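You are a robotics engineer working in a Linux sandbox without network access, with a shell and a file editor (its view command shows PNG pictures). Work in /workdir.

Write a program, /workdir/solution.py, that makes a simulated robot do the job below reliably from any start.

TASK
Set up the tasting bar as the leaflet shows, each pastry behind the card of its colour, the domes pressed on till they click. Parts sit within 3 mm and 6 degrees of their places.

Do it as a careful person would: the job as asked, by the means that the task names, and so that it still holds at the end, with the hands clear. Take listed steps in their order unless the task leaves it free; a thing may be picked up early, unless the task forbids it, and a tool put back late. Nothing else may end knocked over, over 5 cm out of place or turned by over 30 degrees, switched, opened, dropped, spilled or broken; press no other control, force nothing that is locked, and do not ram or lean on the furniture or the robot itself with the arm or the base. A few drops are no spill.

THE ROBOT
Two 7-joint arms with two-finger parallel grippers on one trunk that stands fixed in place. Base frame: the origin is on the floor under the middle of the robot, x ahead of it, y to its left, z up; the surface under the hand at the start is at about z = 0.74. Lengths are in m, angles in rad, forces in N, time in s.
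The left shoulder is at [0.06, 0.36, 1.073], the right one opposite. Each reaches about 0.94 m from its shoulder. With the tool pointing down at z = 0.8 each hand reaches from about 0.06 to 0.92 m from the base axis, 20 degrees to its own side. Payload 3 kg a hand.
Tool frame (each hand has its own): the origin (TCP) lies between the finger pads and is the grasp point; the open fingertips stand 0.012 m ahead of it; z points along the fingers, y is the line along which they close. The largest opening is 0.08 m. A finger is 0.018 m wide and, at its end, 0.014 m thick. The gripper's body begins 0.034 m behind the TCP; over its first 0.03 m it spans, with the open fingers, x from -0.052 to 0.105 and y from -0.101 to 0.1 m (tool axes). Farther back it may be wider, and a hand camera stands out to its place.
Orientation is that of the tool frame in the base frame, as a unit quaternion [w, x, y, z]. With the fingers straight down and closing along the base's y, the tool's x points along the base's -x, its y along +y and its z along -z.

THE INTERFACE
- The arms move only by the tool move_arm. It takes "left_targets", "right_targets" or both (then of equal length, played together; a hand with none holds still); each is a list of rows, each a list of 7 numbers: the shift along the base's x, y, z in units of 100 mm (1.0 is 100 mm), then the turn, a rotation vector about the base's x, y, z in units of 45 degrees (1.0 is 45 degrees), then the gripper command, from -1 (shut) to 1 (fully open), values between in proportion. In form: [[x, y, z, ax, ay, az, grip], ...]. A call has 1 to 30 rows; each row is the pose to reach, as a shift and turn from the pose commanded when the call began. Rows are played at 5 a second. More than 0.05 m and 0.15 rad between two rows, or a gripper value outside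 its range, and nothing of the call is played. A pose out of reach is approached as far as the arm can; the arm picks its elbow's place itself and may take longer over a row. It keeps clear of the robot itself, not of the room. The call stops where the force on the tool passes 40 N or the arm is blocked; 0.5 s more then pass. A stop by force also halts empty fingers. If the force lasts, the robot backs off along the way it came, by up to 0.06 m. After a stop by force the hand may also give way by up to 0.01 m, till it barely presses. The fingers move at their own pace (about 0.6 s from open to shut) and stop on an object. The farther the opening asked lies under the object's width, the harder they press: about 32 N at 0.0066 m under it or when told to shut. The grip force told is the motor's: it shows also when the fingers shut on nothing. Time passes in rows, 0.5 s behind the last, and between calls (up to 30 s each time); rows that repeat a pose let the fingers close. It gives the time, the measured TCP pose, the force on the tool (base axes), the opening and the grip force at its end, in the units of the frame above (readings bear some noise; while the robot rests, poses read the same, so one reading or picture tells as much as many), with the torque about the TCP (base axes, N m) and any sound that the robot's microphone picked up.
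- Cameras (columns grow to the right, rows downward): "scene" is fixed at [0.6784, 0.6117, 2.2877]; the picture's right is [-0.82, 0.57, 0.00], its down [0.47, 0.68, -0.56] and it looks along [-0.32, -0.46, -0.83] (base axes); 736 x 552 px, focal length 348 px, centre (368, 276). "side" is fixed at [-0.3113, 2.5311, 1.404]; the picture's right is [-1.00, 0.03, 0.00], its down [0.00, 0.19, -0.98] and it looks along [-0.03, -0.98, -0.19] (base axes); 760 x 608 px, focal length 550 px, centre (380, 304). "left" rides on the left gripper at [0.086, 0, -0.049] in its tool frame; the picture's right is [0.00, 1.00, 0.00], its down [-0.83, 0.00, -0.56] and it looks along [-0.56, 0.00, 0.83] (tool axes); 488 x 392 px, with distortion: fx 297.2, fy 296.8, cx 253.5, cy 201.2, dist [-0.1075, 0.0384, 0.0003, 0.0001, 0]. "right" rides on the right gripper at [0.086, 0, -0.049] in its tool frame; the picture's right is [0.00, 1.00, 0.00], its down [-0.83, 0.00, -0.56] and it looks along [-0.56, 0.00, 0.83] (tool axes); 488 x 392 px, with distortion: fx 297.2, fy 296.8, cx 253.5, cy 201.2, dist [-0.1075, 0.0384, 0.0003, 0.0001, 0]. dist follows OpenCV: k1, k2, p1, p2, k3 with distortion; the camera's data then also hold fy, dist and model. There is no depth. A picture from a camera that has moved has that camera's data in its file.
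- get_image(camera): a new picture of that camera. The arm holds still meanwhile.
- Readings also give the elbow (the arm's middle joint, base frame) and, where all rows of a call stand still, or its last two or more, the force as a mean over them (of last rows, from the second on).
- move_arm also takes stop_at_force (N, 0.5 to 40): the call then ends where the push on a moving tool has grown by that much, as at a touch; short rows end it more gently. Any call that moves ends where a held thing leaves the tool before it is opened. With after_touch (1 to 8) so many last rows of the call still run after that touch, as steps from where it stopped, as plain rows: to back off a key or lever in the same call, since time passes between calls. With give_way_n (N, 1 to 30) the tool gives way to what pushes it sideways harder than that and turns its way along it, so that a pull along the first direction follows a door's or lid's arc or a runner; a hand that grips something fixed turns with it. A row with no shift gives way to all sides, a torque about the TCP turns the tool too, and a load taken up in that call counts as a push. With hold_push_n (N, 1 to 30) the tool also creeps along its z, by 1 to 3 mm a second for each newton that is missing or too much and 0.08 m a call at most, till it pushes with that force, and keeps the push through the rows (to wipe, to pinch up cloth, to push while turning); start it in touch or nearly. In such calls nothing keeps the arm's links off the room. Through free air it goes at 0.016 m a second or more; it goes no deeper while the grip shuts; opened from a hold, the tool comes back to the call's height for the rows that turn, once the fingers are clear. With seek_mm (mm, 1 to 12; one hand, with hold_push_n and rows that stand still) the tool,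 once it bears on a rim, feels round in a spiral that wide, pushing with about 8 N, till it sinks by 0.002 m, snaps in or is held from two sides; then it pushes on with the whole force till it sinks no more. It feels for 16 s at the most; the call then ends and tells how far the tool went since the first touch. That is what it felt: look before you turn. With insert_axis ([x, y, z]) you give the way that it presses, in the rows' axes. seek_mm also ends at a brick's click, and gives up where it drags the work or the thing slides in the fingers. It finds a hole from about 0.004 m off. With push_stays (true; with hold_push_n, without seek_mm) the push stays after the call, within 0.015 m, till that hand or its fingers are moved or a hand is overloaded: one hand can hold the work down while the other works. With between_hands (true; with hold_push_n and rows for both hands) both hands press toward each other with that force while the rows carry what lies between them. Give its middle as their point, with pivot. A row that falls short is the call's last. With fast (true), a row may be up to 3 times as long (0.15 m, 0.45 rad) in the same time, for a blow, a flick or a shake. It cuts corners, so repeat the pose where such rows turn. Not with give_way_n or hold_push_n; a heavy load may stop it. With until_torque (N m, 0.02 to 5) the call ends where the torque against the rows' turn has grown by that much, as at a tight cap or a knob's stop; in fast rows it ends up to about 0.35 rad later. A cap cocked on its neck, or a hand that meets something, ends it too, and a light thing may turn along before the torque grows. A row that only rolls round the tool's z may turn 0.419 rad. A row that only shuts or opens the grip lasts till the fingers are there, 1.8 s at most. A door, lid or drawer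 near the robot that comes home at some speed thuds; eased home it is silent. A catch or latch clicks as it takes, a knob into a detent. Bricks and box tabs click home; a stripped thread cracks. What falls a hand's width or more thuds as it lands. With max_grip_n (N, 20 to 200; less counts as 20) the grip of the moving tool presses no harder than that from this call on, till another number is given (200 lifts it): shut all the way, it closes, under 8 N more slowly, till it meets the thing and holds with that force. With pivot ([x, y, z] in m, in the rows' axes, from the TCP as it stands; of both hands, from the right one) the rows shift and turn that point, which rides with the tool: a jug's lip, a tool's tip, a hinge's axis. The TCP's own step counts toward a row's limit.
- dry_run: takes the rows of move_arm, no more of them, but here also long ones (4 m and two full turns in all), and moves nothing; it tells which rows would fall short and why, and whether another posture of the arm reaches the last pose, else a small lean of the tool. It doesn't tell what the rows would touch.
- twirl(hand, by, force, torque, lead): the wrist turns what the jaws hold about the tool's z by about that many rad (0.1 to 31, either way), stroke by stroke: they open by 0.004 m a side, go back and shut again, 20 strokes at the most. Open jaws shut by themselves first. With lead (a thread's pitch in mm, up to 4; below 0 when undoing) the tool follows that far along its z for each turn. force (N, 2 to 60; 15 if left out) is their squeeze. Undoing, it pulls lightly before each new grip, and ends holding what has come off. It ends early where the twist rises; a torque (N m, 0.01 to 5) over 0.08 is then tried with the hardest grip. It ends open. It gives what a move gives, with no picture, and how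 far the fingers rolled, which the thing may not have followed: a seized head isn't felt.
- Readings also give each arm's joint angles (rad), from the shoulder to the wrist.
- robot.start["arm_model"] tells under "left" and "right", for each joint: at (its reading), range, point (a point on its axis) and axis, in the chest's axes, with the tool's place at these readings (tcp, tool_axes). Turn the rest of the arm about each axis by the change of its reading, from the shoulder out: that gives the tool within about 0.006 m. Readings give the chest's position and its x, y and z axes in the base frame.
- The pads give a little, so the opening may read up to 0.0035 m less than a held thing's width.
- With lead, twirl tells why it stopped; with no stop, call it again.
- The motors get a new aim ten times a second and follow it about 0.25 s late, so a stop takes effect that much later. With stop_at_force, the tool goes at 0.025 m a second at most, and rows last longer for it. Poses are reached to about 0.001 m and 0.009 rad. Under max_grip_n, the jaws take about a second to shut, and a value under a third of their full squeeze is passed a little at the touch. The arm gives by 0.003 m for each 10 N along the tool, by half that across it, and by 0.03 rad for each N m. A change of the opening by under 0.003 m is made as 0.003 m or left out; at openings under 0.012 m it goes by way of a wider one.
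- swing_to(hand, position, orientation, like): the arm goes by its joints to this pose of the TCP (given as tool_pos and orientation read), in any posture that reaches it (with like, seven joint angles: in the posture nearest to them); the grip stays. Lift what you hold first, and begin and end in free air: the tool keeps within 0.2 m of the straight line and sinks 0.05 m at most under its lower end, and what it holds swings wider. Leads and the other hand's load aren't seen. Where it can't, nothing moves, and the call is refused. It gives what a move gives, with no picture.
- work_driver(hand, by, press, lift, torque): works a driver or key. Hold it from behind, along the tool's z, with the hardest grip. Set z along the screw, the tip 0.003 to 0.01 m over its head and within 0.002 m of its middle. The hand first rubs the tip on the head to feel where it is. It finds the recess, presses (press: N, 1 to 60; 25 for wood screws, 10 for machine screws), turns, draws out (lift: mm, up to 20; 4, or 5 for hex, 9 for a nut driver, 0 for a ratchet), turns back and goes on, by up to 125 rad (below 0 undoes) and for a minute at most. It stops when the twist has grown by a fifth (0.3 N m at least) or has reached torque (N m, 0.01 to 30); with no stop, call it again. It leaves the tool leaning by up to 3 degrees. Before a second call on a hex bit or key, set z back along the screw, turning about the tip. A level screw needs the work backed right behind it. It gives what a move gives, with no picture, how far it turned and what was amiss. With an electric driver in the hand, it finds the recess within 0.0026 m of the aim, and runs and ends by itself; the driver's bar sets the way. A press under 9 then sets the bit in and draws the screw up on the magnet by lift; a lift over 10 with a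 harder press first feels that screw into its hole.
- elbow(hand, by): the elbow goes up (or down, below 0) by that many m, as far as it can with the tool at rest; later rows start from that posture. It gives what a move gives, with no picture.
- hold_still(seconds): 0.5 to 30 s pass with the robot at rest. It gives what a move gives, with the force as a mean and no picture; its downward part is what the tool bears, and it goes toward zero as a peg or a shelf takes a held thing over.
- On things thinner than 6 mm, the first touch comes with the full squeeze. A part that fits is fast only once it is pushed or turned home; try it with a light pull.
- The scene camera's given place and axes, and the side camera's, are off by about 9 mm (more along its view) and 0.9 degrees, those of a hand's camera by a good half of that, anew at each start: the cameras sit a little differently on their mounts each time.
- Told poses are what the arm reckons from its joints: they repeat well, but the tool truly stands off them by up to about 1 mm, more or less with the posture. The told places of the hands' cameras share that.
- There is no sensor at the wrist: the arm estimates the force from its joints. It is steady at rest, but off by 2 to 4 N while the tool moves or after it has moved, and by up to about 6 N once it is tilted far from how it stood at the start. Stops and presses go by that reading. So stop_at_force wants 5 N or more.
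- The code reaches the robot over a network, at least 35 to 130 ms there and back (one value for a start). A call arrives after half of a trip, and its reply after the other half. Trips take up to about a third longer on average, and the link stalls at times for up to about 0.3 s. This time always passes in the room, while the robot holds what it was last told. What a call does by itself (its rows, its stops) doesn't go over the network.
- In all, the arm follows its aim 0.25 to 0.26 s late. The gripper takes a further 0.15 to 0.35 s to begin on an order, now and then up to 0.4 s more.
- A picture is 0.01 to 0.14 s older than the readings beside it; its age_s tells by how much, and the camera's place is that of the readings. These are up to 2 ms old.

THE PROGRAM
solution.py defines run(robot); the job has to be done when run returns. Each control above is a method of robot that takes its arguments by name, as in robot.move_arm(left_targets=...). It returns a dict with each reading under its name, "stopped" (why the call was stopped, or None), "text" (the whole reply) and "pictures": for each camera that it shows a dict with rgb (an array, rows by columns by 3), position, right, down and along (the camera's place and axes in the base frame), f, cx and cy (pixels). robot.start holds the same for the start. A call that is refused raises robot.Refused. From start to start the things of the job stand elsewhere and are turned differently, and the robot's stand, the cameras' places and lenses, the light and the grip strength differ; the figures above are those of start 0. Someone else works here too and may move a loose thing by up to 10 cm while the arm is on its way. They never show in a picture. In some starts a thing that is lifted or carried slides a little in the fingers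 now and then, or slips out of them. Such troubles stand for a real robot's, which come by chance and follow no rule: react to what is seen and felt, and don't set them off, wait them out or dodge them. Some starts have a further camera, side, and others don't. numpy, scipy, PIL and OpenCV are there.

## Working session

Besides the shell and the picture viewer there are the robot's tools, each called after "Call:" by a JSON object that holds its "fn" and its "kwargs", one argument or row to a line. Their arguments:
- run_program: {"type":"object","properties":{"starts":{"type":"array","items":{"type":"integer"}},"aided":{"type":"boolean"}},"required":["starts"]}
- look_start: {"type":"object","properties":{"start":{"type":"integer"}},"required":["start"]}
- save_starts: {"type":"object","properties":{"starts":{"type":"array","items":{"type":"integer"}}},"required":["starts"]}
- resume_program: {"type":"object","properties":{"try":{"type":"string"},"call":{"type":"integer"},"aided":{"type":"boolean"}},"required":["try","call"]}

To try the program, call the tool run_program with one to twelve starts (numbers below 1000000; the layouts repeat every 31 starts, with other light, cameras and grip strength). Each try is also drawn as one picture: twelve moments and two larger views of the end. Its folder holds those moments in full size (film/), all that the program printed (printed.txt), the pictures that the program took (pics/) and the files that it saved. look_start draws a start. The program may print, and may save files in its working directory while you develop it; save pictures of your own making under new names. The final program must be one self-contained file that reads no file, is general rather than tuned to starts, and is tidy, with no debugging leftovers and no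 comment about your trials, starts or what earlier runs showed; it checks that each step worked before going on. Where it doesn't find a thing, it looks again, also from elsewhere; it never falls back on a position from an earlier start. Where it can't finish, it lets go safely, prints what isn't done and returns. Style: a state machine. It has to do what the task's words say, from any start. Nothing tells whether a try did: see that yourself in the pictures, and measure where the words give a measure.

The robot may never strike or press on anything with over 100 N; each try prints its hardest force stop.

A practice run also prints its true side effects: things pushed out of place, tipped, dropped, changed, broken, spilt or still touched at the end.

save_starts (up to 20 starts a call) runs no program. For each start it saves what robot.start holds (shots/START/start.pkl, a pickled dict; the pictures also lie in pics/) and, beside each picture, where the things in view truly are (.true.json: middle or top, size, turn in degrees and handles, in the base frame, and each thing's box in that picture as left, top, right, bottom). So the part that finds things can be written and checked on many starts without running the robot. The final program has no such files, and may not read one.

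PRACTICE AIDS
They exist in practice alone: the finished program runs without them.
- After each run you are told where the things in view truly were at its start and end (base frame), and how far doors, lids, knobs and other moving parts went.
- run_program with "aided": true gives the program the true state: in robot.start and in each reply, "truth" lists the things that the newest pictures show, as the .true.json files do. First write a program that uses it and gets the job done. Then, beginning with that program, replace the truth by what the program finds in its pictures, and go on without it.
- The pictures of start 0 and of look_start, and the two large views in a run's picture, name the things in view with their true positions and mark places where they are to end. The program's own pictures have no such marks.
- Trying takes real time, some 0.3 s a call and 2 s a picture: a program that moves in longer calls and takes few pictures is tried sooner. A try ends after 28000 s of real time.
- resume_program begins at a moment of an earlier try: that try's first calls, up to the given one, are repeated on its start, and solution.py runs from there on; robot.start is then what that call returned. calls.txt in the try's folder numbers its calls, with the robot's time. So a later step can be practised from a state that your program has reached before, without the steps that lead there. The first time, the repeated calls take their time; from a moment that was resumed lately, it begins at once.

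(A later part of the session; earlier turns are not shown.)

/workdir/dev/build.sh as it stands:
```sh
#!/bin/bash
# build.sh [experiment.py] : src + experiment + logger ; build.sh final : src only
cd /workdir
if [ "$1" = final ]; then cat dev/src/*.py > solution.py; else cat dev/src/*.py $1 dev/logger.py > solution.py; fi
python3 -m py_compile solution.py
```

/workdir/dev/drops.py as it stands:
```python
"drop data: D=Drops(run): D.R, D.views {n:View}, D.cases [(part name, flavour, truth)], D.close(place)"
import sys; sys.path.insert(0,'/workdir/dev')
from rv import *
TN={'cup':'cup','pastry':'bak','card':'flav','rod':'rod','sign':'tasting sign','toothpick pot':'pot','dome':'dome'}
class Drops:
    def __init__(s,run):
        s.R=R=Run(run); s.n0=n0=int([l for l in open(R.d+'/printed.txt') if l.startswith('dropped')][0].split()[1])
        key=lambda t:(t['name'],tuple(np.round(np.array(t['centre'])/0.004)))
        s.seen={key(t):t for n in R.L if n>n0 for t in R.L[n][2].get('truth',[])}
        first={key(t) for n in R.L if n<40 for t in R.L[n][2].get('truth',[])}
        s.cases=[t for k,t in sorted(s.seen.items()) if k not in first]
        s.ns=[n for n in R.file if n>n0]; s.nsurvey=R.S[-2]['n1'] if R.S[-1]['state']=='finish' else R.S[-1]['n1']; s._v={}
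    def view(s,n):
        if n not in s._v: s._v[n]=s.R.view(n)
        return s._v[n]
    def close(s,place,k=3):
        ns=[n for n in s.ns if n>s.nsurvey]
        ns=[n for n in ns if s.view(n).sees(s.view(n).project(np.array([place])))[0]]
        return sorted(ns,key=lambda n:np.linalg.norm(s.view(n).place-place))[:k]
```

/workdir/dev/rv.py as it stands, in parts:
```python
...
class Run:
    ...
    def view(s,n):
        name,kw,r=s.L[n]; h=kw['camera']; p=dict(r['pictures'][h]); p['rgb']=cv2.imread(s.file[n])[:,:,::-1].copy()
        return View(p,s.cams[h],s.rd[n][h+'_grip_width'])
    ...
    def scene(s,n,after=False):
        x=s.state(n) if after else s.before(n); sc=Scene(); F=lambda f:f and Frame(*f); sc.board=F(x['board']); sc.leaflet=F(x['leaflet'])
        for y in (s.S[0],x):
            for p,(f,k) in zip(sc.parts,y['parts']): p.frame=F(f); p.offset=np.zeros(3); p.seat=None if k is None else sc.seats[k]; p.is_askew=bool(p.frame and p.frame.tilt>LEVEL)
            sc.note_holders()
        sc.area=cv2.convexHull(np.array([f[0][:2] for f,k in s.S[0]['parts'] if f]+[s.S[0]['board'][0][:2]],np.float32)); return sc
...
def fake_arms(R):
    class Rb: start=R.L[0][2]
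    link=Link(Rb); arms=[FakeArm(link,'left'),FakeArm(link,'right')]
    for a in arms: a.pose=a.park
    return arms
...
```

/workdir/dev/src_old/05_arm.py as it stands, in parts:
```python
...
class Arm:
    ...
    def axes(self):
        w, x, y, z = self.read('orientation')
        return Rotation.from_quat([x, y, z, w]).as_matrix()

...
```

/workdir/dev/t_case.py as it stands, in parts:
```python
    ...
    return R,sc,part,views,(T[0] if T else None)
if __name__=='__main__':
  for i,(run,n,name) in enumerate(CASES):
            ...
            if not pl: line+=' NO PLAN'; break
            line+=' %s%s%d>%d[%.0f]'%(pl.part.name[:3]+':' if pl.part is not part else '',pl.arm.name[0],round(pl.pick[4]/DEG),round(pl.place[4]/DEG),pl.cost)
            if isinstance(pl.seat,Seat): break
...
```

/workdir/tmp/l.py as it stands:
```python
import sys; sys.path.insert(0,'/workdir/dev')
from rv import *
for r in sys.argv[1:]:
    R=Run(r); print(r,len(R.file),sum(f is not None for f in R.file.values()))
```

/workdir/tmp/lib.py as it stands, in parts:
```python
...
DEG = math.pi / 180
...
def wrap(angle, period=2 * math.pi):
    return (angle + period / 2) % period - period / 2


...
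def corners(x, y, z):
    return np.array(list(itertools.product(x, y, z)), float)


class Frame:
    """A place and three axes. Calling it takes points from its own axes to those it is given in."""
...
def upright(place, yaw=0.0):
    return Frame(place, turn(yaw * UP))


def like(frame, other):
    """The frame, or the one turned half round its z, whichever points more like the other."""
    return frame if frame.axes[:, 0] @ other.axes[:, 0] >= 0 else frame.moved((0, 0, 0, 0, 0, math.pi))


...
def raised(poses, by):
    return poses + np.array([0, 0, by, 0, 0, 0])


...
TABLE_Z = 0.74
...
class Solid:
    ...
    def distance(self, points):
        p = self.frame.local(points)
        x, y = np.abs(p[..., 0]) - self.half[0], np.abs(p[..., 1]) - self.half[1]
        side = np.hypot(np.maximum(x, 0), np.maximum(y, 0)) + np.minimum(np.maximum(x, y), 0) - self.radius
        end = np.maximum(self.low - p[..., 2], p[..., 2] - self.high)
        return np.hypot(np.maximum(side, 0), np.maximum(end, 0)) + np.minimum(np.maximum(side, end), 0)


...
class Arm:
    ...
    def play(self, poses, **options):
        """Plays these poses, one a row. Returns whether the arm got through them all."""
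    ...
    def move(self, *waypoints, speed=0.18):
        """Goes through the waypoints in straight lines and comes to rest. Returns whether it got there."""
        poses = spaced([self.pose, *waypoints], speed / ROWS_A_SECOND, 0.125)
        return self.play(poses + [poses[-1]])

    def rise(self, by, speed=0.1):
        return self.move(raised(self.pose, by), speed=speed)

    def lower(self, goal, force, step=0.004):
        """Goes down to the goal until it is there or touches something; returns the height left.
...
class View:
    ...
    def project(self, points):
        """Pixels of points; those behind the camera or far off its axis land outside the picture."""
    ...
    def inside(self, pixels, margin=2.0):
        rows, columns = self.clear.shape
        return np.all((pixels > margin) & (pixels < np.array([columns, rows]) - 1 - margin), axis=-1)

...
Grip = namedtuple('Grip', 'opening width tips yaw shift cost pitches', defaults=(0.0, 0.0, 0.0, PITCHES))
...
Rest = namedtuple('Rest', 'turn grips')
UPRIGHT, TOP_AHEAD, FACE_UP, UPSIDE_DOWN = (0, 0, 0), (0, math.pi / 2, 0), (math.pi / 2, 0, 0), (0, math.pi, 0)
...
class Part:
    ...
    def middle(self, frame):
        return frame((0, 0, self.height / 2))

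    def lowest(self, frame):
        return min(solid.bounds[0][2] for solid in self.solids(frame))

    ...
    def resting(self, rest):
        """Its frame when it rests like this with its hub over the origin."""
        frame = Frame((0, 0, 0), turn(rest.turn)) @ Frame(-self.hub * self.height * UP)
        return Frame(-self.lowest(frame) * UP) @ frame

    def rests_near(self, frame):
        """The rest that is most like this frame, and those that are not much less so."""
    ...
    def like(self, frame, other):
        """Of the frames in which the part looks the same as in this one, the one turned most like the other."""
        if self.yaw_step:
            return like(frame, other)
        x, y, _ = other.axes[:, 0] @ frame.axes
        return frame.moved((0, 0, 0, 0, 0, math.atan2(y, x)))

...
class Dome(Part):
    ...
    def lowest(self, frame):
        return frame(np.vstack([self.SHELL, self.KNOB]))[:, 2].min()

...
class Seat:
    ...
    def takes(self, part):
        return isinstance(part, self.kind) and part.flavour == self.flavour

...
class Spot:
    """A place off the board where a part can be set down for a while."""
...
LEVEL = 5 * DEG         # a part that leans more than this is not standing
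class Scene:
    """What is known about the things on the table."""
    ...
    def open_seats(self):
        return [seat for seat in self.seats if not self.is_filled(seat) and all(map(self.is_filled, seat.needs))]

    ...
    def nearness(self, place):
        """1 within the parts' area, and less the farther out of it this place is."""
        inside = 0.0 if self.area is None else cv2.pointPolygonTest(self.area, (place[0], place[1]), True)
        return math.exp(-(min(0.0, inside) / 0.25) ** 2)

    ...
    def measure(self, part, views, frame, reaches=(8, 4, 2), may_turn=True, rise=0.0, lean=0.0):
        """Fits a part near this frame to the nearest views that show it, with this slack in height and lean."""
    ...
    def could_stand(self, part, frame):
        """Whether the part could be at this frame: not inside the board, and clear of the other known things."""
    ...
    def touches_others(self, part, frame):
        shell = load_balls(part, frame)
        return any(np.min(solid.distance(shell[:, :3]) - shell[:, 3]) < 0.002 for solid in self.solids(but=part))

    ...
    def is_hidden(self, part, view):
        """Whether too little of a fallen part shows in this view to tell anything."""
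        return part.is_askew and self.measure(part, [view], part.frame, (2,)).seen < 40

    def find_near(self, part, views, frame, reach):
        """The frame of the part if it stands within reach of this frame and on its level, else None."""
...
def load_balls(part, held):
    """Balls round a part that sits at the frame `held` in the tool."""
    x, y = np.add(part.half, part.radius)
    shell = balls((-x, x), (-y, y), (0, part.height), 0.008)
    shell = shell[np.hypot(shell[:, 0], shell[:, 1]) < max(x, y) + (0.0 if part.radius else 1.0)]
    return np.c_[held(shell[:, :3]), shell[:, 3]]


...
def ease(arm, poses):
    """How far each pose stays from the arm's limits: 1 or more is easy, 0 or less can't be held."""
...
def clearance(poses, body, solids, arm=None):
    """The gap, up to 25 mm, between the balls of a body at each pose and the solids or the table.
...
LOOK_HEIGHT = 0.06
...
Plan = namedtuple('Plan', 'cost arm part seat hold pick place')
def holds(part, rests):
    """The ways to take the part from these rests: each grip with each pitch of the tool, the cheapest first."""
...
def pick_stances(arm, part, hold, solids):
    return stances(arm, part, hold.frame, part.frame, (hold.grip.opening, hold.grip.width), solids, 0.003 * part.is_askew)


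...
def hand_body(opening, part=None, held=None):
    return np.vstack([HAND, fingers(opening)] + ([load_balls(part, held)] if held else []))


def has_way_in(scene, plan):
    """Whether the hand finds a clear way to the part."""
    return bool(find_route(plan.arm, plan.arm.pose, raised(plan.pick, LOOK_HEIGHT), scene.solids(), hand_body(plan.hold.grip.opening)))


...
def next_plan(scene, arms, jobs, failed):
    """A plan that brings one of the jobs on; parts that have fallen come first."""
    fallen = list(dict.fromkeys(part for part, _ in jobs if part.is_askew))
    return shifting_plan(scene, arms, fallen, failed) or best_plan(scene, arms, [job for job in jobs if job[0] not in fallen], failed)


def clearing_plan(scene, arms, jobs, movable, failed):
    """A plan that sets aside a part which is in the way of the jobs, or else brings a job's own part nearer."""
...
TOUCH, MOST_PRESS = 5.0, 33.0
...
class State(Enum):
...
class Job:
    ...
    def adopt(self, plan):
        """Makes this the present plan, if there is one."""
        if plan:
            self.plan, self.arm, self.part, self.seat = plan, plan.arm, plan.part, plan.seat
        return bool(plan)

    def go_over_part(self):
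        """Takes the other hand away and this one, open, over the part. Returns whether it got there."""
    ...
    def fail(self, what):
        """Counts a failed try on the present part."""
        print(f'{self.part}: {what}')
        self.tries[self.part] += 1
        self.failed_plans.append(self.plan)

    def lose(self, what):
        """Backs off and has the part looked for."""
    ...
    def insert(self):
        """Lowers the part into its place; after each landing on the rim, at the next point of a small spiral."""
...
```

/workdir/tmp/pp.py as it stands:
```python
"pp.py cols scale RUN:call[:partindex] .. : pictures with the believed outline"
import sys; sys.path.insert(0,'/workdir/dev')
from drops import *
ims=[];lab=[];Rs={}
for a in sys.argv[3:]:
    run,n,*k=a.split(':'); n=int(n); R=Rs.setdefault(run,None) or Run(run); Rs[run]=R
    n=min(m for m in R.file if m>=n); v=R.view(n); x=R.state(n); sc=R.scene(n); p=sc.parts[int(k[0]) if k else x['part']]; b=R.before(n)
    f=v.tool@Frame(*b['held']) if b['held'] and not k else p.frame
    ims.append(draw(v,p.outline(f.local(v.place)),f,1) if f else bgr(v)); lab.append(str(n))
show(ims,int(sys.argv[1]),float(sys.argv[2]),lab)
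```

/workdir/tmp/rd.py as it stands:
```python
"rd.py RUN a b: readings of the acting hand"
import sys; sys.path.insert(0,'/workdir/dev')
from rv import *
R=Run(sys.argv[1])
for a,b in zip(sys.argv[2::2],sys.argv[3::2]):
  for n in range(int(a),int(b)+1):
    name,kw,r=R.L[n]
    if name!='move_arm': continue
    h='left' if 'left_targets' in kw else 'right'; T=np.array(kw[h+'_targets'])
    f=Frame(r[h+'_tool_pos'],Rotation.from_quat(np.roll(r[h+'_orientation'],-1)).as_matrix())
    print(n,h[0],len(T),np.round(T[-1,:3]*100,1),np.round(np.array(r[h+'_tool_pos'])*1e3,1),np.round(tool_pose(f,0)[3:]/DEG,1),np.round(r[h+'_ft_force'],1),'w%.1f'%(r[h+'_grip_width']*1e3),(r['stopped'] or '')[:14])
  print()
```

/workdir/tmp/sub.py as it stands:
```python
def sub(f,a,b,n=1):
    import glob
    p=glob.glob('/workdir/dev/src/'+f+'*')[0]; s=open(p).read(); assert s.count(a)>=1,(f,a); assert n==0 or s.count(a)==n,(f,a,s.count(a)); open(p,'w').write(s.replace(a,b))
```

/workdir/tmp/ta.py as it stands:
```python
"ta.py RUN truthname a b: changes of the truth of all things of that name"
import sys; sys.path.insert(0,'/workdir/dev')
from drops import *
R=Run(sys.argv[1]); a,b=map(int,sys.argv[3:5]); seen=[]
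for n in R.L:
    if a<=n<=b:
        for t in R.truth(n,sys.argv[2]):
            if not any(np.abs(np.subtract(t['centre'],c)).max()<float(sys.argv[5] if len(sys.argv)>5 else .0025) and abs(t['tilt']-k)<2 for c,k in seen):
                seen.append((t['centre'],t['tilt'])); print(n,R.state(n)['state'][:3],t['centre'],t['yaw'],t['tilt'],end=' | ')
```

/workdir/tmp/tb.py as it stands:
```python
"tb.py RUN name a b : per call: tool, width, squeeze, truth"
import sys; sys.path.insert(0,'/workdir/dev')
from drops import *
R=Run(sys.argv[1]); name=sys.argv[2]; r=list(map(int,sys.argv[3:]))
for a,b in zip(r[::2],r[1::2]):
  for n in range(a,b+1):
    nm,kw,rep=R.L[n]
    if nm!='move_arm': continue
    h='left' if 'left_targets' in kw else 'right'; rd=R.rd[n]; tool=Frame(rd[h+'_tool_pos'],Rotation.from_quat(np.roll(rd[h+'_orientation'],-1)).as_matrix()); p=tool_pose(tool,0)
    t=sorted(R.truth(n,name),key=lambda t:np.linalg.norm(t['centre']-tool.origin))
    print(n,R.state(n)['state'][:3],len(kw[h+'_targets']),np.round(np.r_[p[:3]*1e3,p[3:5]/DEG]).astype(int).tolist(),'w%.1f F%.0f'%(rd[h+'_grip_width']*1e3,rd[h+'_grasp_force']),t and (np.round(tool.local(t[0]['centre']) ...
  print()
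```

View /workdir/tmp/a.png

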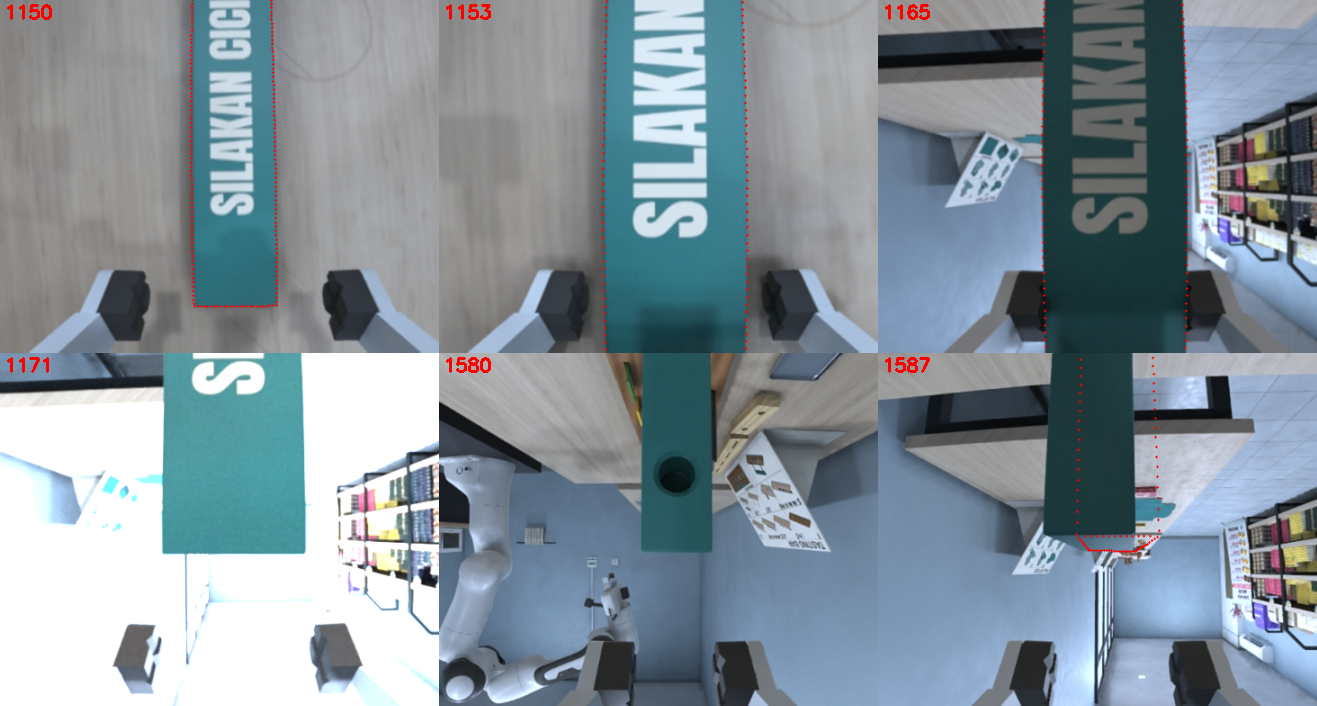

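```bash
cd /workdir; cat > tmp/e.py <<'E'
from sub import sub
sub('30','''        """Whether too little of a fallen part shows in this view to tell anything."""
        return part.is_askew and self.measure(part, [view], part.frame, (2,)).seen < 40
''','''        """Whether this view can't tell where the part is: it is too flat, or too little of a fallen part shows in it."""
        ends = view.project(part.frame(corners((-part.half[0], part.half[0]), [0], [part.height / 2])))
        return view.frame.axes[2, 2] > -0.3 or part.is_askew and (
            not view.inside(ends).any() or self.measure(part, [view], part.frame, (2,)).seen < 40)
''')
sub('50','''            part.frame = scene.find_near(part, [view], seat.frame, 0.015)
            if not part.frame:
                return self.lose('did not stay where it was set down')
            part.is_askew = part.frame.tilt > LEVEL
''','''            part.frame, part.is_askew = seat.frame, seat.frame.tilt > LEVEL
            part.frame = scene.find_again(part, view)
            if not part.frame:
                return self.lose('did not stay where it was set down')
''')
sub('50','''        frame = part.frame if scene.is_hidden(part, self.overview) else scene.find_near(part, [self.overview], part.frame, 0.015)
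''','''        frame = scene.find_again(part, self.overview)
''')
sub('30','''    def review(self, views):''','''    def find_again(self, part, view):
        """The frame of a known part as far as this view tells it; None if the part has gone."""
        return part.frame if self.is_hidden(part, view) else self.find_near(part, [view], part.frame, 0.015)

    def review(self, views):''')
E
(cd tmp; python3 e.py); for r in 100 106; do grep " sign " runs/051_start$r/trace.txt | tail -7 | cut -c1-70; done
```

```text
980 1473 choose > APPROACH sign l cost 6 yaw -91>-89 pitch 0 Seat
980 1478 approach > GRASP sign l M(-0.1,-1.2 0.94 209)
984 1488 grasp > CARRY sign l M(-0.2,-1.0 1.00 141) H(0.0,-0.4 p0.4 y0
995 1561 survey > CHOOSE sign l Rto(-0.3,0.0 0.87 139) Rdo(0.6,-0.1 0.
1051 1561 choose > CHOOSE sign l cost 6 yaw -91>-89 pitch 0 Seat
1051 1561 choose > FINISH sign l cost 6 yaw -91>-89 pitch 0 Seat
1051 1597 finish > DONE sign l
1800 2755 choose > APPROACH sign r cost 19 yaw -0>45 pitch -42 Spot
1800 2772 approach > SURVEY sign r M(-18.3,-1.2 0.31 33) !!not where i
1808 2837 survey > SURVEY sign r Rdo(0.7,1.3 0.98 119) Rdo(0.6,0.5 0.9
1861 2922 survey > CHOOSE sign r Rdo(0.7,0.7 0.95 150) Rdo(0.7,0.3 0.9
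1899 2922 choose > CHOOSE sign r cost 19 yaw -0>45 pitch -42 Spot
1899 2922 choose > FINISH sign r cost 19 yaw -0>45 pitch -42 Spot
1899 2955 finish > DONE sign r
```

```bash
cd /workdir; grep " sign " runs/051_start106/trace.txt | grep -v "carry > AIM\|release >" | cut -c1-120 | head -12; python3 tmp/ta.py 051_start106 "tasting sign" 1600 1899 .01; cat > dev/t_sign.py <<'E'
"t_sign.py name RUN..: plans for a part that lies at random places along its way (scene as before its last pick)"
import sys,time,random; sys.path.insert(0,'/workdir/dev')
from drops import *
def chain(sc,arms,part,seat):
    line=''
    for _ in range(6):
        jobs=[(part,seat)]; pl=next_plan(sc,arms,jobs,[]) or clearing_plan(sc,arms,jobs,[p for p in sc.parts if p.frame and not p.seat and p.stands_free],[])
        if not pl: return line+' NO PLAN'
        line+=' %s%s%d>%d[%.0f]'%(pl.part.name[:3]+':' if pl.part is not part else '',pl.arm.name[0],round(pl.pick[4]/DEG),round(pl.place[4]/DEG),pl.cost)
        if isinstance(pl.seat,Seat): return line
        pl.part.frame=pl.seat.frame; pl.part.is_askew=pl.seat.frame.tilt>.1
    return line+' LOOP'
def setup(run,name,k):
    R=Run(run); i=[str(p) for p in Scene().parts].index(name); x=[x for x in R.S if x['part']==i and x['state']=='grasp'][-1]
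    sc=R.scene(x['n1']); part=sc.parts[i]; seat=next(s for s in sc.open_seats() if s.takes(part)); rnd=random.Random(k+int(run[9:])*10)
    a=part.frame; b=like(sc.board@seat.frame,a); rest=part.rests[2 if name=='sign' else 1]
    while True:
        t=rnd.random(); p=a.origin+(b.origin-a.origin)*t+[rnd.gauss(0,.03),rnd.gauss(0,.03),0]; p[2]=TABLE_Z
        f=upright(p,a.yaw+wrap(b.yaw-a.yaw)*t+rnd.gauss(0,.2 if part.yaw_step else 3)+rnd.choice([0,math.pi]))@part.resting(rest)
        if not sc.touches_others(part,f) and sc.could_stand(part,f): break
    part.frame=f; part.is_askew=True
    return R,sc,part,seat
if __name__=='__main__':
  for run in sys.argv[2:]:
    R,sc,part,seat=setup(run,sys.argv[1],0); t0=time.time(); m=part.middle(part.frame)
    print(run[-3:],np.round(m[:2],2),round(part.frame.yaw/DEG),'board %.2f'%sc.board.origin[0],chain(sc,fake_arms(R),part,seat),'%.0fs'%(time.time()-t0),flush=True)
E
echo; python3 dev/t_sign.py sign $(ls runs | grep -E "^(042|048|049)")
```

```text
1640 2487 choose > APPROACH sign r cost 5 yaw 205>91 pitch -10 Seat
1640 2494 approach > GRASP sign r M(-0.5,0.1 0.94 237)
1644 2504 grasp > CARRY sign r M(-0.4,0.1 0.95 162) H(-0.0,-0.2 p0.2 y-0.0 0.99 139)
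1655 2578 survey > CHOOSE sign r Rdo(-0.0,1.2 0.91 147) Rdo(0.7,0.3 0.98 129) Rdo(-0.3,0.8 1.00 159) Rdo(0.4,-0.1 0.99 1
1711 2578 choose > APPROACH sign r cost 13 yaw -32>90 pitch 20 Spot
1711 2614 approach > GRASP sign r M(0.4,-0.4 1.00 187) M(0.3,-0.3 1.00 187)
1715 2621 grasp > SURVEY sign r M(-6.4,4.4 1.00 99) M(-6.0,4.1 1.00 99) !!not between the fingers
1719 2685 survey > CHOOSE sign r Rdo(-0.5,1.3 1.00 83) Rdo(0.8,0.4 0.99 156) Rdo(-0.7,0.9 0.96 152) Rdo(0.8,0.1 0.88 119
1774 2685 choose > APPROACH sign l cost 13 yaw -31>-90 pitch 20 Spot
1774 2726 approach > GRASP sign l M(0.2,-0.3 1.00 188) M(0.2,-0.3 1.00 188)
1780 2737 grasp > CARRY sign l M(-9.1,6.2 1.00 97) M(-2.0,1.3 1.00 97) H(0.2,0.0 p-0.2 y0.0 0.99 69)
1790 2747 aim > INSERT sign l H(0.0,0.0 p0.0 y0.0 0.45 32) H(0.0,0.0 p0.0 y0.0 0.51 36)
1600 sur [0.36, -0.169, 0.762] 25.0 0 | 1650 gra [0.36, -0.169, 0.793] 25.0 0 | 1652 sur [0.503, -0.157, 0.868] -29.0 0 | 1653 sur [0.502, -0.177, 0.767] -35.0 95 | 1787 gra [0.503, -0.177, 0.797] -35.0 95 | 1790 car [0.48, 0.201, 0.919] -97.0 90 | 1793 aim [0.48, 0.2, 0.871] 103.0 90 | 1796 ins [0.48, 0.2, 0.86] 96.0 90 | 1857 sur [0.463, 0.203, 0.861] -74.0 92 | 1860 sur [0.458, 0.191, 0.862] -30.0 99 | 1863 sur [0.437, 0.036, 0.749] -85.0 90 | 
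t32 [ 0.42 -0.01] -70 board 0.62  r35>-55[11] r-42>48[21] r0>0[4] 31s
t34 [0.44 0.  ] -69 board 0.61  r35>-55[11] l-48>42[25] r0>0[4] 29s
t36 [0.42 0.29] -30 board 0.62  l28>-62[13] r-42>48[22] r10>10[4] 36s
t53 [ 0.44 -0.17] -147 board 0.69  r28>-62[10] l-42>48[17] r20>20[6] 31s
t54 [0.45 0.03] -88 board 0.61  l20>-70[14] l-42>48[24] r0>0[3] 21s
t59 [0.41 0.2 ] -85 board 0.62  l35>-55[10] r-42>48[26] r0>0[4] 34s
t33 [ 0.51 -0.01] 84 board 0.62  NO PLAN 2s
t35 [ 0.51 -0.03] -86 board 0.61  NO PLAN 2s
t37 [ 0.44 -0.06] 32 board 0.63  l35>-55[11] r-42>48[24] r-10>-10[4] 30s
t40 [ 0.52 -0.05] 92 board 0.63  NO PLAN 2s
t56 [ 0.45 -0.07] -71 board 0.63  r35>-55[10] l-48>42[28] r0>0[4] 20s
t57 [0.42 0.02] 106 board 0.65  r35>-55[10] l-42>48[16] l0>0[4] 29s
100 [0.52 0.07] -92 board 0.63  NO PLAN 2s
101 [ 0.45 -0.19] -96 board 0.65  r28>-62[11] l-42>48[31] r20>20[5] 23s
103 [0.42 0.03] 79 board 0.57  l35>-55[15] l-42>48[25] l0>0[3] 23s
104 [ 0.43 -0.11] 87 board 0.62  r35>-55[11] r-42>48[21] r0>0[3] 25s
105 [0.52 0.13] 76 board 0.67  l28>-62[13] l-42>48[16] l-10>-10[4] 26s
106 [ 0.49 -0.16] -124 board 0.65  l35>-55[12] l-42>48[18] r0>0[4] 27s
112 [0.5  0.18] 83 board 0.61  NO PLAN 4s
114 [0.55 0.18] 68 board 0.69  l35>-55[9] l-42>48[18] l0>0[3] 33s
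117 [0.48 0.05] 90 board 0.61  NO PLAN 2s
120 [ 0.43 -0.13] -174 board 0.62  r20>-70[12] l-48>42[18] r0>0[4] 26s
122 [0.46 0.02] -95 board 0.63  r42>-48[10] r-42>48[19] l0>0[8] 29sTraceback (most recent call last):
  File "/workdir/dev/t_sign.py", line 25, in <module>
    R,sc,part,seat=setup(run,sys.argv[1],0); t0=time.time(); m=part.middle(part.frame)
                   ~~~~~^^^^^^^^^^^^^^^^^^^
  File "/workdir/dev/t_sign.py", line 14, in setup
    R=Run(run); i=[str(p) for p in Scene().parts].index(name); x=[x for x in R.S if x['part']==i and x['state']=='grasp'][-1]
                                                                 ~~~~~~~~~~~~~~~~~~~~~~~~~~~~~~~~~~~~~~~~~~~~~~~~~~~~~~~~^^^^
IndexError: list index out of range
```

```bash
cd /workdir; cat tmp/mkexp.py | cut -c1-260; cat tmp/b_go.py
```

```text
"mkexp.py RUN call body.py : solution.py = src + state of that run at that call + body"
import sys; sys.path.insert(0,'/workdir/dev')
from rv import *
import base64,subprocess
R=Run(sys.argv[1]); n=int(sys.argv[2]); x=[s for s in R.S if s['n1']<=n][-1]; st=R.L[0][2]
blob=base64.b64encode(pickle.dumps(dict(x=x,arm_model=st['arm_model'],chest=st['chest position'],trodden=[np.array(f[0]) for f,k in R.S[0]['parts'] if f],first=R.S[0]))).decode()
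open('/workdir/tmp/exp.py','w').write('''
import pickle as _p,base64 as _b
_S=_p.loads(_b.b64decode(%r))
def restore(robot):
    _p.dump(_S,open('parent.pkl','wb'))
    robot.start.setdefault('arm_model',_S['arm_model']); robot.start.setdefault('chest position',_S['chest'])
    job=Job(robot); x=_S['x']; sc=job.scene; F=lambda f:f and Frame(*f); sc.board=F(x['board']); sc.leaflet=F(x['leaflet'])
    for y in (_S['first'],x):
        for p,(f,k) in zip(sc.parts,y['parts']): p.frame=F(f); p.offset=np.zeros(3); p.seat=None if k is None else sc.seats[k]
        sc.note_holders()
    sc.area=cv2.convexHull(np.array([p[:2] for p in _S['trodden']],np.float32)); job.surveys=1
    for a in job.arms:
        c=x['cams'][a.name]; a.camera=Camera.__new__(Camera); a.camera.seat=Frame(*c[0]); a.camera.correction=c[1]; a.camera.table_tint=c[2]
        p=a.pose; a.yaw=math.atan2(p[1]-a.shoulder[1],p[0]-a.shoulder[0])+a.side*a.read('joint angles')[6]*(1 if a.side>0 else 1)*a.side*a.side
        a.asked_opening=0.0 if a.squeeze>8 else a.opening
    return job,x
'''%blob+open(sys.argv[3]).read())
subprocess.run(['/workdir/dev/build.sh','tmp/exp.py'])
def run(robot):
    job,x=restore(robot); job.arm=max(job.arms,key=lambda a:np.linalg.norm(a.pose[:3]-a.park[:3])); job.lost_at=job.arm.pose[:3]
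    job.part=lost=job.scene.parts[x['part']]
    choose=Job.choose
    Job.choose=lambda self: State.FINISH if lost.seat and not (isinstance(lost,Pastry) and np.linalg.norm(lost.offset)>CENTRED) or self.given_up else choose(self)
    job.run()
```

```bash
cd /workdir; cat > tmp/e.py <<'E'
from sub import sub
sub('40','''def centring_plan(scene, arms, part):''','''def dragging_plan(scene, arms, parts):
    """A plan that draws one of the parts, if it lies flat in a tight spot, into the open under the shut fingertips."""
    plans = []
    for part in parts:
        if part.rests_near(part.frame)[0].turn != FACE_UP or part.lowest(part.frame) > TABLE_Z + 0.003:
            continue
        solids, ways = scene.solids(but=part), scene.ways_out(part)
        on_top = Rest(FACE_UP, [Grip(0.0, 0.0, 2 * part.half[1], yaw * DEG, pitches=[0]) for yaw in (0, 90, 180, 270)])
        for hold, arm in itertools.product(holds(part, [on_top]), arms):
            for stance, way in itertools.product(pick_stances(arm, part, hold, solids), ways):
                poses = stance.pose + np.c_[way, 0 * way]
                if ease(arm, poses).min() > 0 and clearance(poses, hand_body(0.0), solids, arm).min() > 0:
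                    plans.append(Plan(stance.cost + len(way), arm, part, Spot(Frame(way[-1]) @ part.frame), hold, poses[0], poses[-1]))
    return next((plan for plan in sorted(plans, key=lambda plan: plan.cost)[:40] if has_way_in(scene, plan)), None)


def centring_plan(scene, arms, part):''')
sub('30','''    # ---- finding parts
''','''    def ways_out(self, part):
        """Straight ways, each a row of shifts, on which the part can slide over the table till it is clear of all else."""
        shell, solids, ways = load_balls(part, part.frame), self.solids(but=part), []
        for angle in self.board.yaw + np.arange(0, 360, 15) * DEG:
            way = np.outer(np.arange(0, 0.3, 0.01), (math.cos(angle), math.sin(angle), 0))
            gaps = np.min([solid.distance(shell[:, :3] + way[:, None]) - shell[:, 3] for solid in solids], axis=(0, 2))
            end = np.argmax(gaps > 0.07)
            if end and gaps[:end].min() > min(0.0, gaps[0]) - 0.002 and self.nearness(part.frame.origin + way[end]) > 0.8:
                ways.append(way[:end + 1])
        return ways

    # ---- finding parts
''')
sub('50','''    CENTRE = auto()
''','''    CENTRE = auto()
    DRAG = auto()
''')
sub('50','''            return State.APPROACH
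        if may_survey:''','''            return State.APPROACH
        if self.adopt(dragging_plan(scene, self.arms, [part for part, _ in jobs])):
            return State.DRAG
        if may_survey:''')
sub('50','''    def put_back(self):''','''    def drag(self):
        """Draws a flat part out of a tight spot under the shut fingertips."""
        arm, plan = self.arm, self.plan
        self.fail('there is no room to grip it')
        if self.go_over_part():
            arm.move(raised(plan.pick, LOOK_HEIGHT - 0.005))
            if arm.lower(raised(plan.pick, -0.004), TOUCH, 0.002) < 0.008:
                arm.move(arm.pose + plan.place - plan.pick, speed=0.03, hold_push_n=TOUCH + 2)
                self.part.frame = self.seat.frame
            arm.rise(LOOK_HEIGHT)
        return State.SURVEY

    def put_back(self):''')
sub('05','''    def move(self, *waypoints, speed=0.18):''','''    def move(self, *waypoints, speed=0.18, **options):''')
sub('05','''        return self.play(poses + [poses[-1]])''','''        return self.play(poses + [poses[-1]], **options)''')
E
(cd tmp; python3 e.py); sed -i "s/and p.stands_free\],\[\])$/and p.stands_free],[]) or dragging_plan(sc,arms,[part])/" dev/t_sign.py dev/t_case.py; python3 dev/t_sign.py sign 048_start33 048_start35 048_start40 049_start100 049_start112 049_start117; python3 tmp/mkexp.py 051_start100 995 tmp/b_go.py
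```

```text
t33 [ 0.51 -0.01] 84 board 0.62  l0>0[8] l35>-55[11] l-42>48[19] l0>0[3] 21s
t35 [ 0.51 -0.03] -86 board 0.61  NO PLAN 3s
t40 [ 0.52 -0.05] 92 board 0.63  l0>0[8] r20>-70[14] r-42>48[17] l0>0[7] 42s
100 [0.52 0.07] -92 board 0.63  l0>0[7] l28>-62[13] l-42>48[21] r0>0[7] 29s
112 [0.5  0.18] 83 board 0.61  r0>0[8] l35>-55[10] l-42>48[19] l10>10[5] 27s
117 [0.48 0.05] 90 board 0.61  l0>0[5] l28>-62[14] l-42>48[17] l0>0[3] 21s
```

Call:
{"fn": "resume_program", "kwargs": {
  "try": "051_start100",
  "call": 995,
  "aided": true
}}

```text
start 100: the program ran to its end; ended at 1824 s after 192 calls; force stops 0; side effects: none; picture: runs/053_start100/film.png
truly, at the start (base frame, m): tasting board middle [0.633, 0.052, 0.755], turned -89.0 degrees; sample cup middle [0.357, 0.306, 0.75], turned 157.0 degrees; green bakpia pastry middle [0.836, 0.26, 0.756], turned 63.0 degrees; green flavour card middle [0.771, -0.127, 0.768], turned -87.0 degrees; sample cup middle [0.584, 0.373, 0.75], turned 119.0 degrees; yellow bakpia pastry middle [0.891, 0.367, 0.756], turned 63.0 degrees; yellow flavour card middle [0.779, -0.287, 0.768], turned -87.0 degrees; sample cup middle [0.45, 0.043, 0.75], turned 164.0 degrees; purple bakpia pastry middle [0.809, 0.207, 0.756], turned 63.0 degrees; purple flavour card middle [0.767, -0.047, 0.768], turned -87.0 degrees; sample cup middle [0.404, 0.216, 0.75], turned 26.0 degrees; brown bakpia pastry middle [0.863, 0.314, 0.756], turned 63.0 degrees; brown flavour card middle [0.775, -0.207, 0.768], turned -87.0 degrees; sign rod middle [0.748, 0.11, 0.813], turned 95.0 degrees; sign rod middle [0.754, 0.04, 0.813], turned 95.0 degrees; tasting sign middle [0.515, 0.016, 0.762], turned -91.0 degrees
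truly, at the end (base frame, m): tasting board middle [0.633, 0.052, 0.755], turned -89.0 degrees; sample cup middle [0.636, -0.036, 0.772], turned 148.0 degrees; green bakpia pastry middle [0.631, 0.198, 0.779], turned 63.0 degrees; sample cup middle [0.63, 0.198, 0.772], turned 119.0 degrees; yellow bakpia pastry middle [0.633, 0.121, 0.779], turned 62.0 degrees; yellow flavour card middle [0.58, 0.118, 0.776], turned -89.0 degrees; sample cup middle [0.634, 0.041, 0.772], turned 167.0 degrees; purple bakpia pastry middle [0.636, 0.042, 0.779], turned 62.0 degrees; purple flavour card middle [0.581, 0.041, 0.776], turned -89.0 degrees; sample cup middle [0.632, 0.12, 0.772], turned 25.0 degrees; brown bakpia pastry middle [0.635, -0.037, 0.779], turned 63.0 degrees; brown flavour card middle [0.583, -0.037, 0.776], turned -89.0 degrees; sign rod middle [0.686, 0.153, 0.82], turned 97.0 degrees; sign rod middle [0.69, -0.046, 0.819], turned 106.0 degrees; tasting sign middle [0.688, 0.054, 0.893], turned -89.0 degrees; toothpick pot middle [0.636, -0.113, 0.788], turned -143.0 degrees
sign: there is no room to grip it
```

```bash
cd /workdir; python3 tmp/l.py 053_start100; grep -v "survey >\|carry > AIM\|release >" runs/053_start100/trace.txt | cut -c1-120 | head -16; python3 tmp/tb.py 053_start100 sign 60 67 | cut -c1-130; python3 tmp/rd.py 053_start100 63 66; grep " toothpick" runs/051_start106/trace.txt | grep -v "survey >\|carry > AIM\|release >" | cut -c1-150 | head -30
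```

```text
053_start100 45 45
56 1562 choose > DRAG sign l cost 7 yaw 10>10 pitch 0 Spot
56 1616 drag > SURVEY sign l !!there is no room to grip it left3.6
111 1672 choose > APPROACH sign r cost 10 yaw 103>90 pitch 35 Spot
111 1705 approach > GRASP sign r M(-0.3,0.8 1.00 162) M(-0.3,0.8 1.00 162)
116 1715 grasp > CARRY sign r H(0.0,-1.0 p-0.6 y-0.2 1.00 66)
126 1724 aim > INSERT sign r H(0.0,0.0 p0.0 y0.0 0.61 40) H(0.0,0.0 p0.0 y0.0 0.45 29)
130 1729 insert > RELEASE sign r left20.8
135 1732 check > CHOOSE sign r
136 1732 choose > APPROACH sign l cost 22 yaw -0>-0 pitch -42 Spot
136 1747 approach > GRASP sign l
143 1756 grasp > CARRY sign l H(0.0,0.0 p0.0 y0.0 0.69 60)
152 1766 aim > INSERT sign l H(0.3,-1.4 p-0.8 y0.0 1.00 84) H(0.0,0.0 p0.0 y0.0 1.00 84)
156 1771 insert > RELEASE sign l left19.4
161 1774 check > CHOOSE sign l M(0.9,-0.6 1.00 197)
162 1774 choose > APPROACH sign l cost 5 yaw -180>-89 pitch -10 Seat
162 1791 approach > GRASP sign l M(-0.8,0.2 0.97 244)
60 dra 3 [420, 480, 1120, 0, 15] w0.0 F25 ([-335, -326, 224], 0.819, 0)  
62 dra 19 [507, 26, 830, 10, 0] w0.0 F24 ([-1, 1, 81], 0.749, 90)  
63 dra 2 [507, 26, 825, 11, 0] w0.0 F24 ([0, 0, 76], 0.749, 90)  
64 dra 30 [506, 27, 770, 11, 0] w0.0 F24 ([0, 0, 21], 0.749, 90) stopped in row 30 (left hand): the force on the tool changed 
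65 dra 13 [450, 40, 770, 11, 0] w0.0 F24 ([-4, -3, 21], 0.749, 90)  
66 dra 6 [448, 42, 827, 11, 0] w0.0 F24 ([-4, -5, 78], 0.749, 90)  

63 l 2 [-0.1  0.4 -4.9] [506.7  26.5 825. ] [10.6 -0.2  0.1] [ 0.8 -1.9  2. ] w0.0 
64 l 30 [ -0.1   0.1 -58.6] [506.4  27.3 770. ] [10.6 -0.2  0.1] [-1.1 -3.4  1.6] w0.0 stopped in row
65 l 13 [-58.3  14.3   0. ] [449.5  39.8 770.3] [10.6 -0.3 -0.1] [ 4.5 -0.3  7.9] w0.0 
66 l 6 [ 0.  0. 60.] [447.5  41.9 826.9] [10.6 -0.2  0.1] [-0.2 -1.8 -1.2] w0.0 

1081 1583 choose > APPROACH toothpick_pot r cost 3 yaw 80>81 pitch 0 Seat
1081 1617 approach > GRASP toothpick_pot r M(-0.1,0.5 0.68 54) M(-0.1,2.5 0.69 55)
1085 1626 grasp > CARRY toothpick_pot r M(0.1,0.3 0.74 59) H(0.0,0.0 p0.0 y0.0 0.83 34)
1151 1697 choose > APPROACH toothpick_pot l cost 15 yaw -116>-90 pitch 20 Spot
1151 1739 approach > GRASP toothpick_pot l M(0.0,-1.2 0.72 58) M(-0.1,-1.4 0.91 73)
1157 1749 grasp > CARRY toothpick_pot l M(-0.3,-0.1 0.76 47) M(-0.0,0.0 0.87 52) H(0.0,0.0 p0.0 y0.0 0.67 6)
1167 1757 aim > INSERT toothpick_pot l H(0.0,0.0 p0.0 y0.0 0.38 3) H(0.0,0.0 p0.0 y0.0 0.44 4)
1171 1762 insert > RELEASE toothpick_pot l left21.1
1176 1765 check > CHOOSE toothpick_pot l M(-1.7,0.3 0.88 70)
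1177 1765 choose > APPROACH toothpick_pot l cost 23 yaw -90>61 pitch -20 Spot
1177 1771 approach > GRASP toothpick_pot l M(-0.1,-1.2 0.90 72) M(-0.1,-1.2 0.96 77)
1181 1781 grasp > CARRY toothpick_pot l M(-1.0,0.0 0.37 25) M(-0.1,0.5 0.83 53) H(0.0,0.0 p0.0 y0.0 0.00 0)
1192 1794 aim > INSERT toothpick_pot l H(0.0,0.0 p0.0 y0.0 0.00 0) left5.5 H(0.0,0.0 p0.0 y0.0 1.00 4)
1197 1799 insert > RELEASE toothpick_pot l left13.6 left37.4
1203 1804 check > SURVEY toothpick_pot l M(-1.6,-3.4 0.36 23) M(-6.6,-4.8 0.43 26) !!did not stay where it was set down
1260 1871 choose > APPROACH toothpick_pot l cost 13 yaw -109>-90 pitch -48 Spot
1260 1914 approach > GRASP toothpick_pot l M(0.3,0.2 0.47 38) M(0.4,0.4 0.49 39) M(0.3,0.2 0.50 40)
1267 1923 grasp > CARRY toothpick_pot l M(0.5,2.3 0.84 46) M(0.5,1.2 0.84 46) H(0.0,0.0 p0.0 y0.0 0.80 8)
1276 1931 aim > INSERT toothpick_pot l H(0.0,0.0 p0.0 y0.0 0.44 4) H(0.0,0.0 p0.0 y0.0 0.50 5)
1280 1935 insert > RELEASE toothpick_pot l left21.3
1285 1939 check > CHOOSE toothpick_pot l M(3.3,0.8 0.78 62)
1286 1939 choose > APPROACH toothpick_pot l cost 24 yaw -90>61 pitch -20 Spot
1286 1953 approach > GRASP toothpick_pot l M(0.4,-1.4 0.64 51) M(0.2,-1.2 0.65 52) M(0.2,-1.2 0.64 51)
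1293 1963 grasp > CARRY toothpick_pot l M(-0.5,-0.7 0.37 26) M(-0.5,2.1 0.75 50) H(0.0,0.0 p0.0 y0.0 0.00 0)
1304 1974 aim > INSERT toothpick_pot l H(0.0,0.0 p0.0 y0.0 0.00 0) H(0.0,0.0 p0.0 y0.0 0.00 0)
1308 1979 insert > RELEASE toothpick_pot l left20.6
1313 1982 check > CHOOSE toothpick_pot l M(-1.3,-0.3 0.74 43)
1314 1982 choose > APPROACH toothpick_pot r cost 3 yaw 11>81 pitch 0 Seat
1314 1997 approach > SURVEY toothpick_pot r M(-0.9,-0.2 0.53 42) !!not where it was
1376 2061 choose > APPROACH toothpick_pot r cost 2 yaw 50>81 pitch 0 Seat
```

```bash
cd /workdir; python3 tmp/ta.py 051_start106 "toothpick" 1081 1600 .02; echo; grep " toothpick" runs/051_start106/trace.txt | grep -v "survey >\|carry > AIM\|release >" | cut -c1-150 | tail -n +31 | sed 's/toothpick_pot//' | head -20; python3 tmp/pp.py 4 0.7 051_start106:1085 051_start106:1157 051_start106:1181 051_start106:1267 051_start106:1293 051_start106:1315 051_start106:1377 051_start106:1384
```

```text
1085 app [0.365, -0.049, 0.772] -27.0 0 | 1091 gra [0.365, -0.05, 0.802] -27.0 0 | 1093 sur [0.496, -0.179, 0.84] -27.0 0 | 1094 sur [0.466, -0.235, 0.757] -26.0 90 | 1256 sur [0.69, 0.021, 0.802] 144.0 180 | 1273 gra [0.689, 0.021, 0.832] 144.0 180 | 1276 car [0.56, 0.221, 0.816] 180.0 90 | 1279 aim [0.56, 0.221, 0.768] -180.0 90 | 1328 sur [0.689, 0.021, 0.802] -1.0 0 | 1445 gra [0.688, 0.022, 0.832] -1.0 0 | 1448 car [0.65, -0.331, 0.848] -86.0 0 | 1512 sur [0.665, -0.328, 0.787] -81.0 67 | 
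1376 2091 approach > SURVEY  r M(0.5,-0.2 0.44 35) !!not where it was
1435 2155 choose > APPROACH  r cost 3 yaw 181>101 pitch 0 Seat
1435 2185 approach > GRASP  r M(-1.1,1.4 0.50 40) M(-9.1,1.4 0.53 42)
1439 2194 grasp > CARRY  r M(-0.2,-0.0 0.56 45) H(0.0,0.0 p0.0 y0.0 0.75 30)
1448 2203 aim > INSERT  r H(0.0,0.0 p0.0 y0.0 0.88 35) B(-0.3,-0.6 0.94 68) left23.8 H(0.0,0.0 p0.0 y0.0 0.90 37) B(-0.3,-0.6 0.97 60)
1453 2209 insert > AIM  r left31.9 left69.8
1458 2209 aim > INSERT  r H(0.0,0.0 p0.0 y0.0 0.12 6) B(-0.5,-0.4 0.86 72)
1459 2215 insert > AIM  r left33.8
1463 2215 aim > INSERT  r H(0.0,0.0 p0.0 y0.0 0.14 7) B(-0.4,-0.5 0.88 76)
1464 2221 insert > RELEASE  r
1468 2226 check > SURVEY  r B(-0.5,-0.4 1.00 94) !!is not in its place
1525 2292 choose > CHOOSE  r cost 3 yaw 181>101 pitch 0 Seat
```

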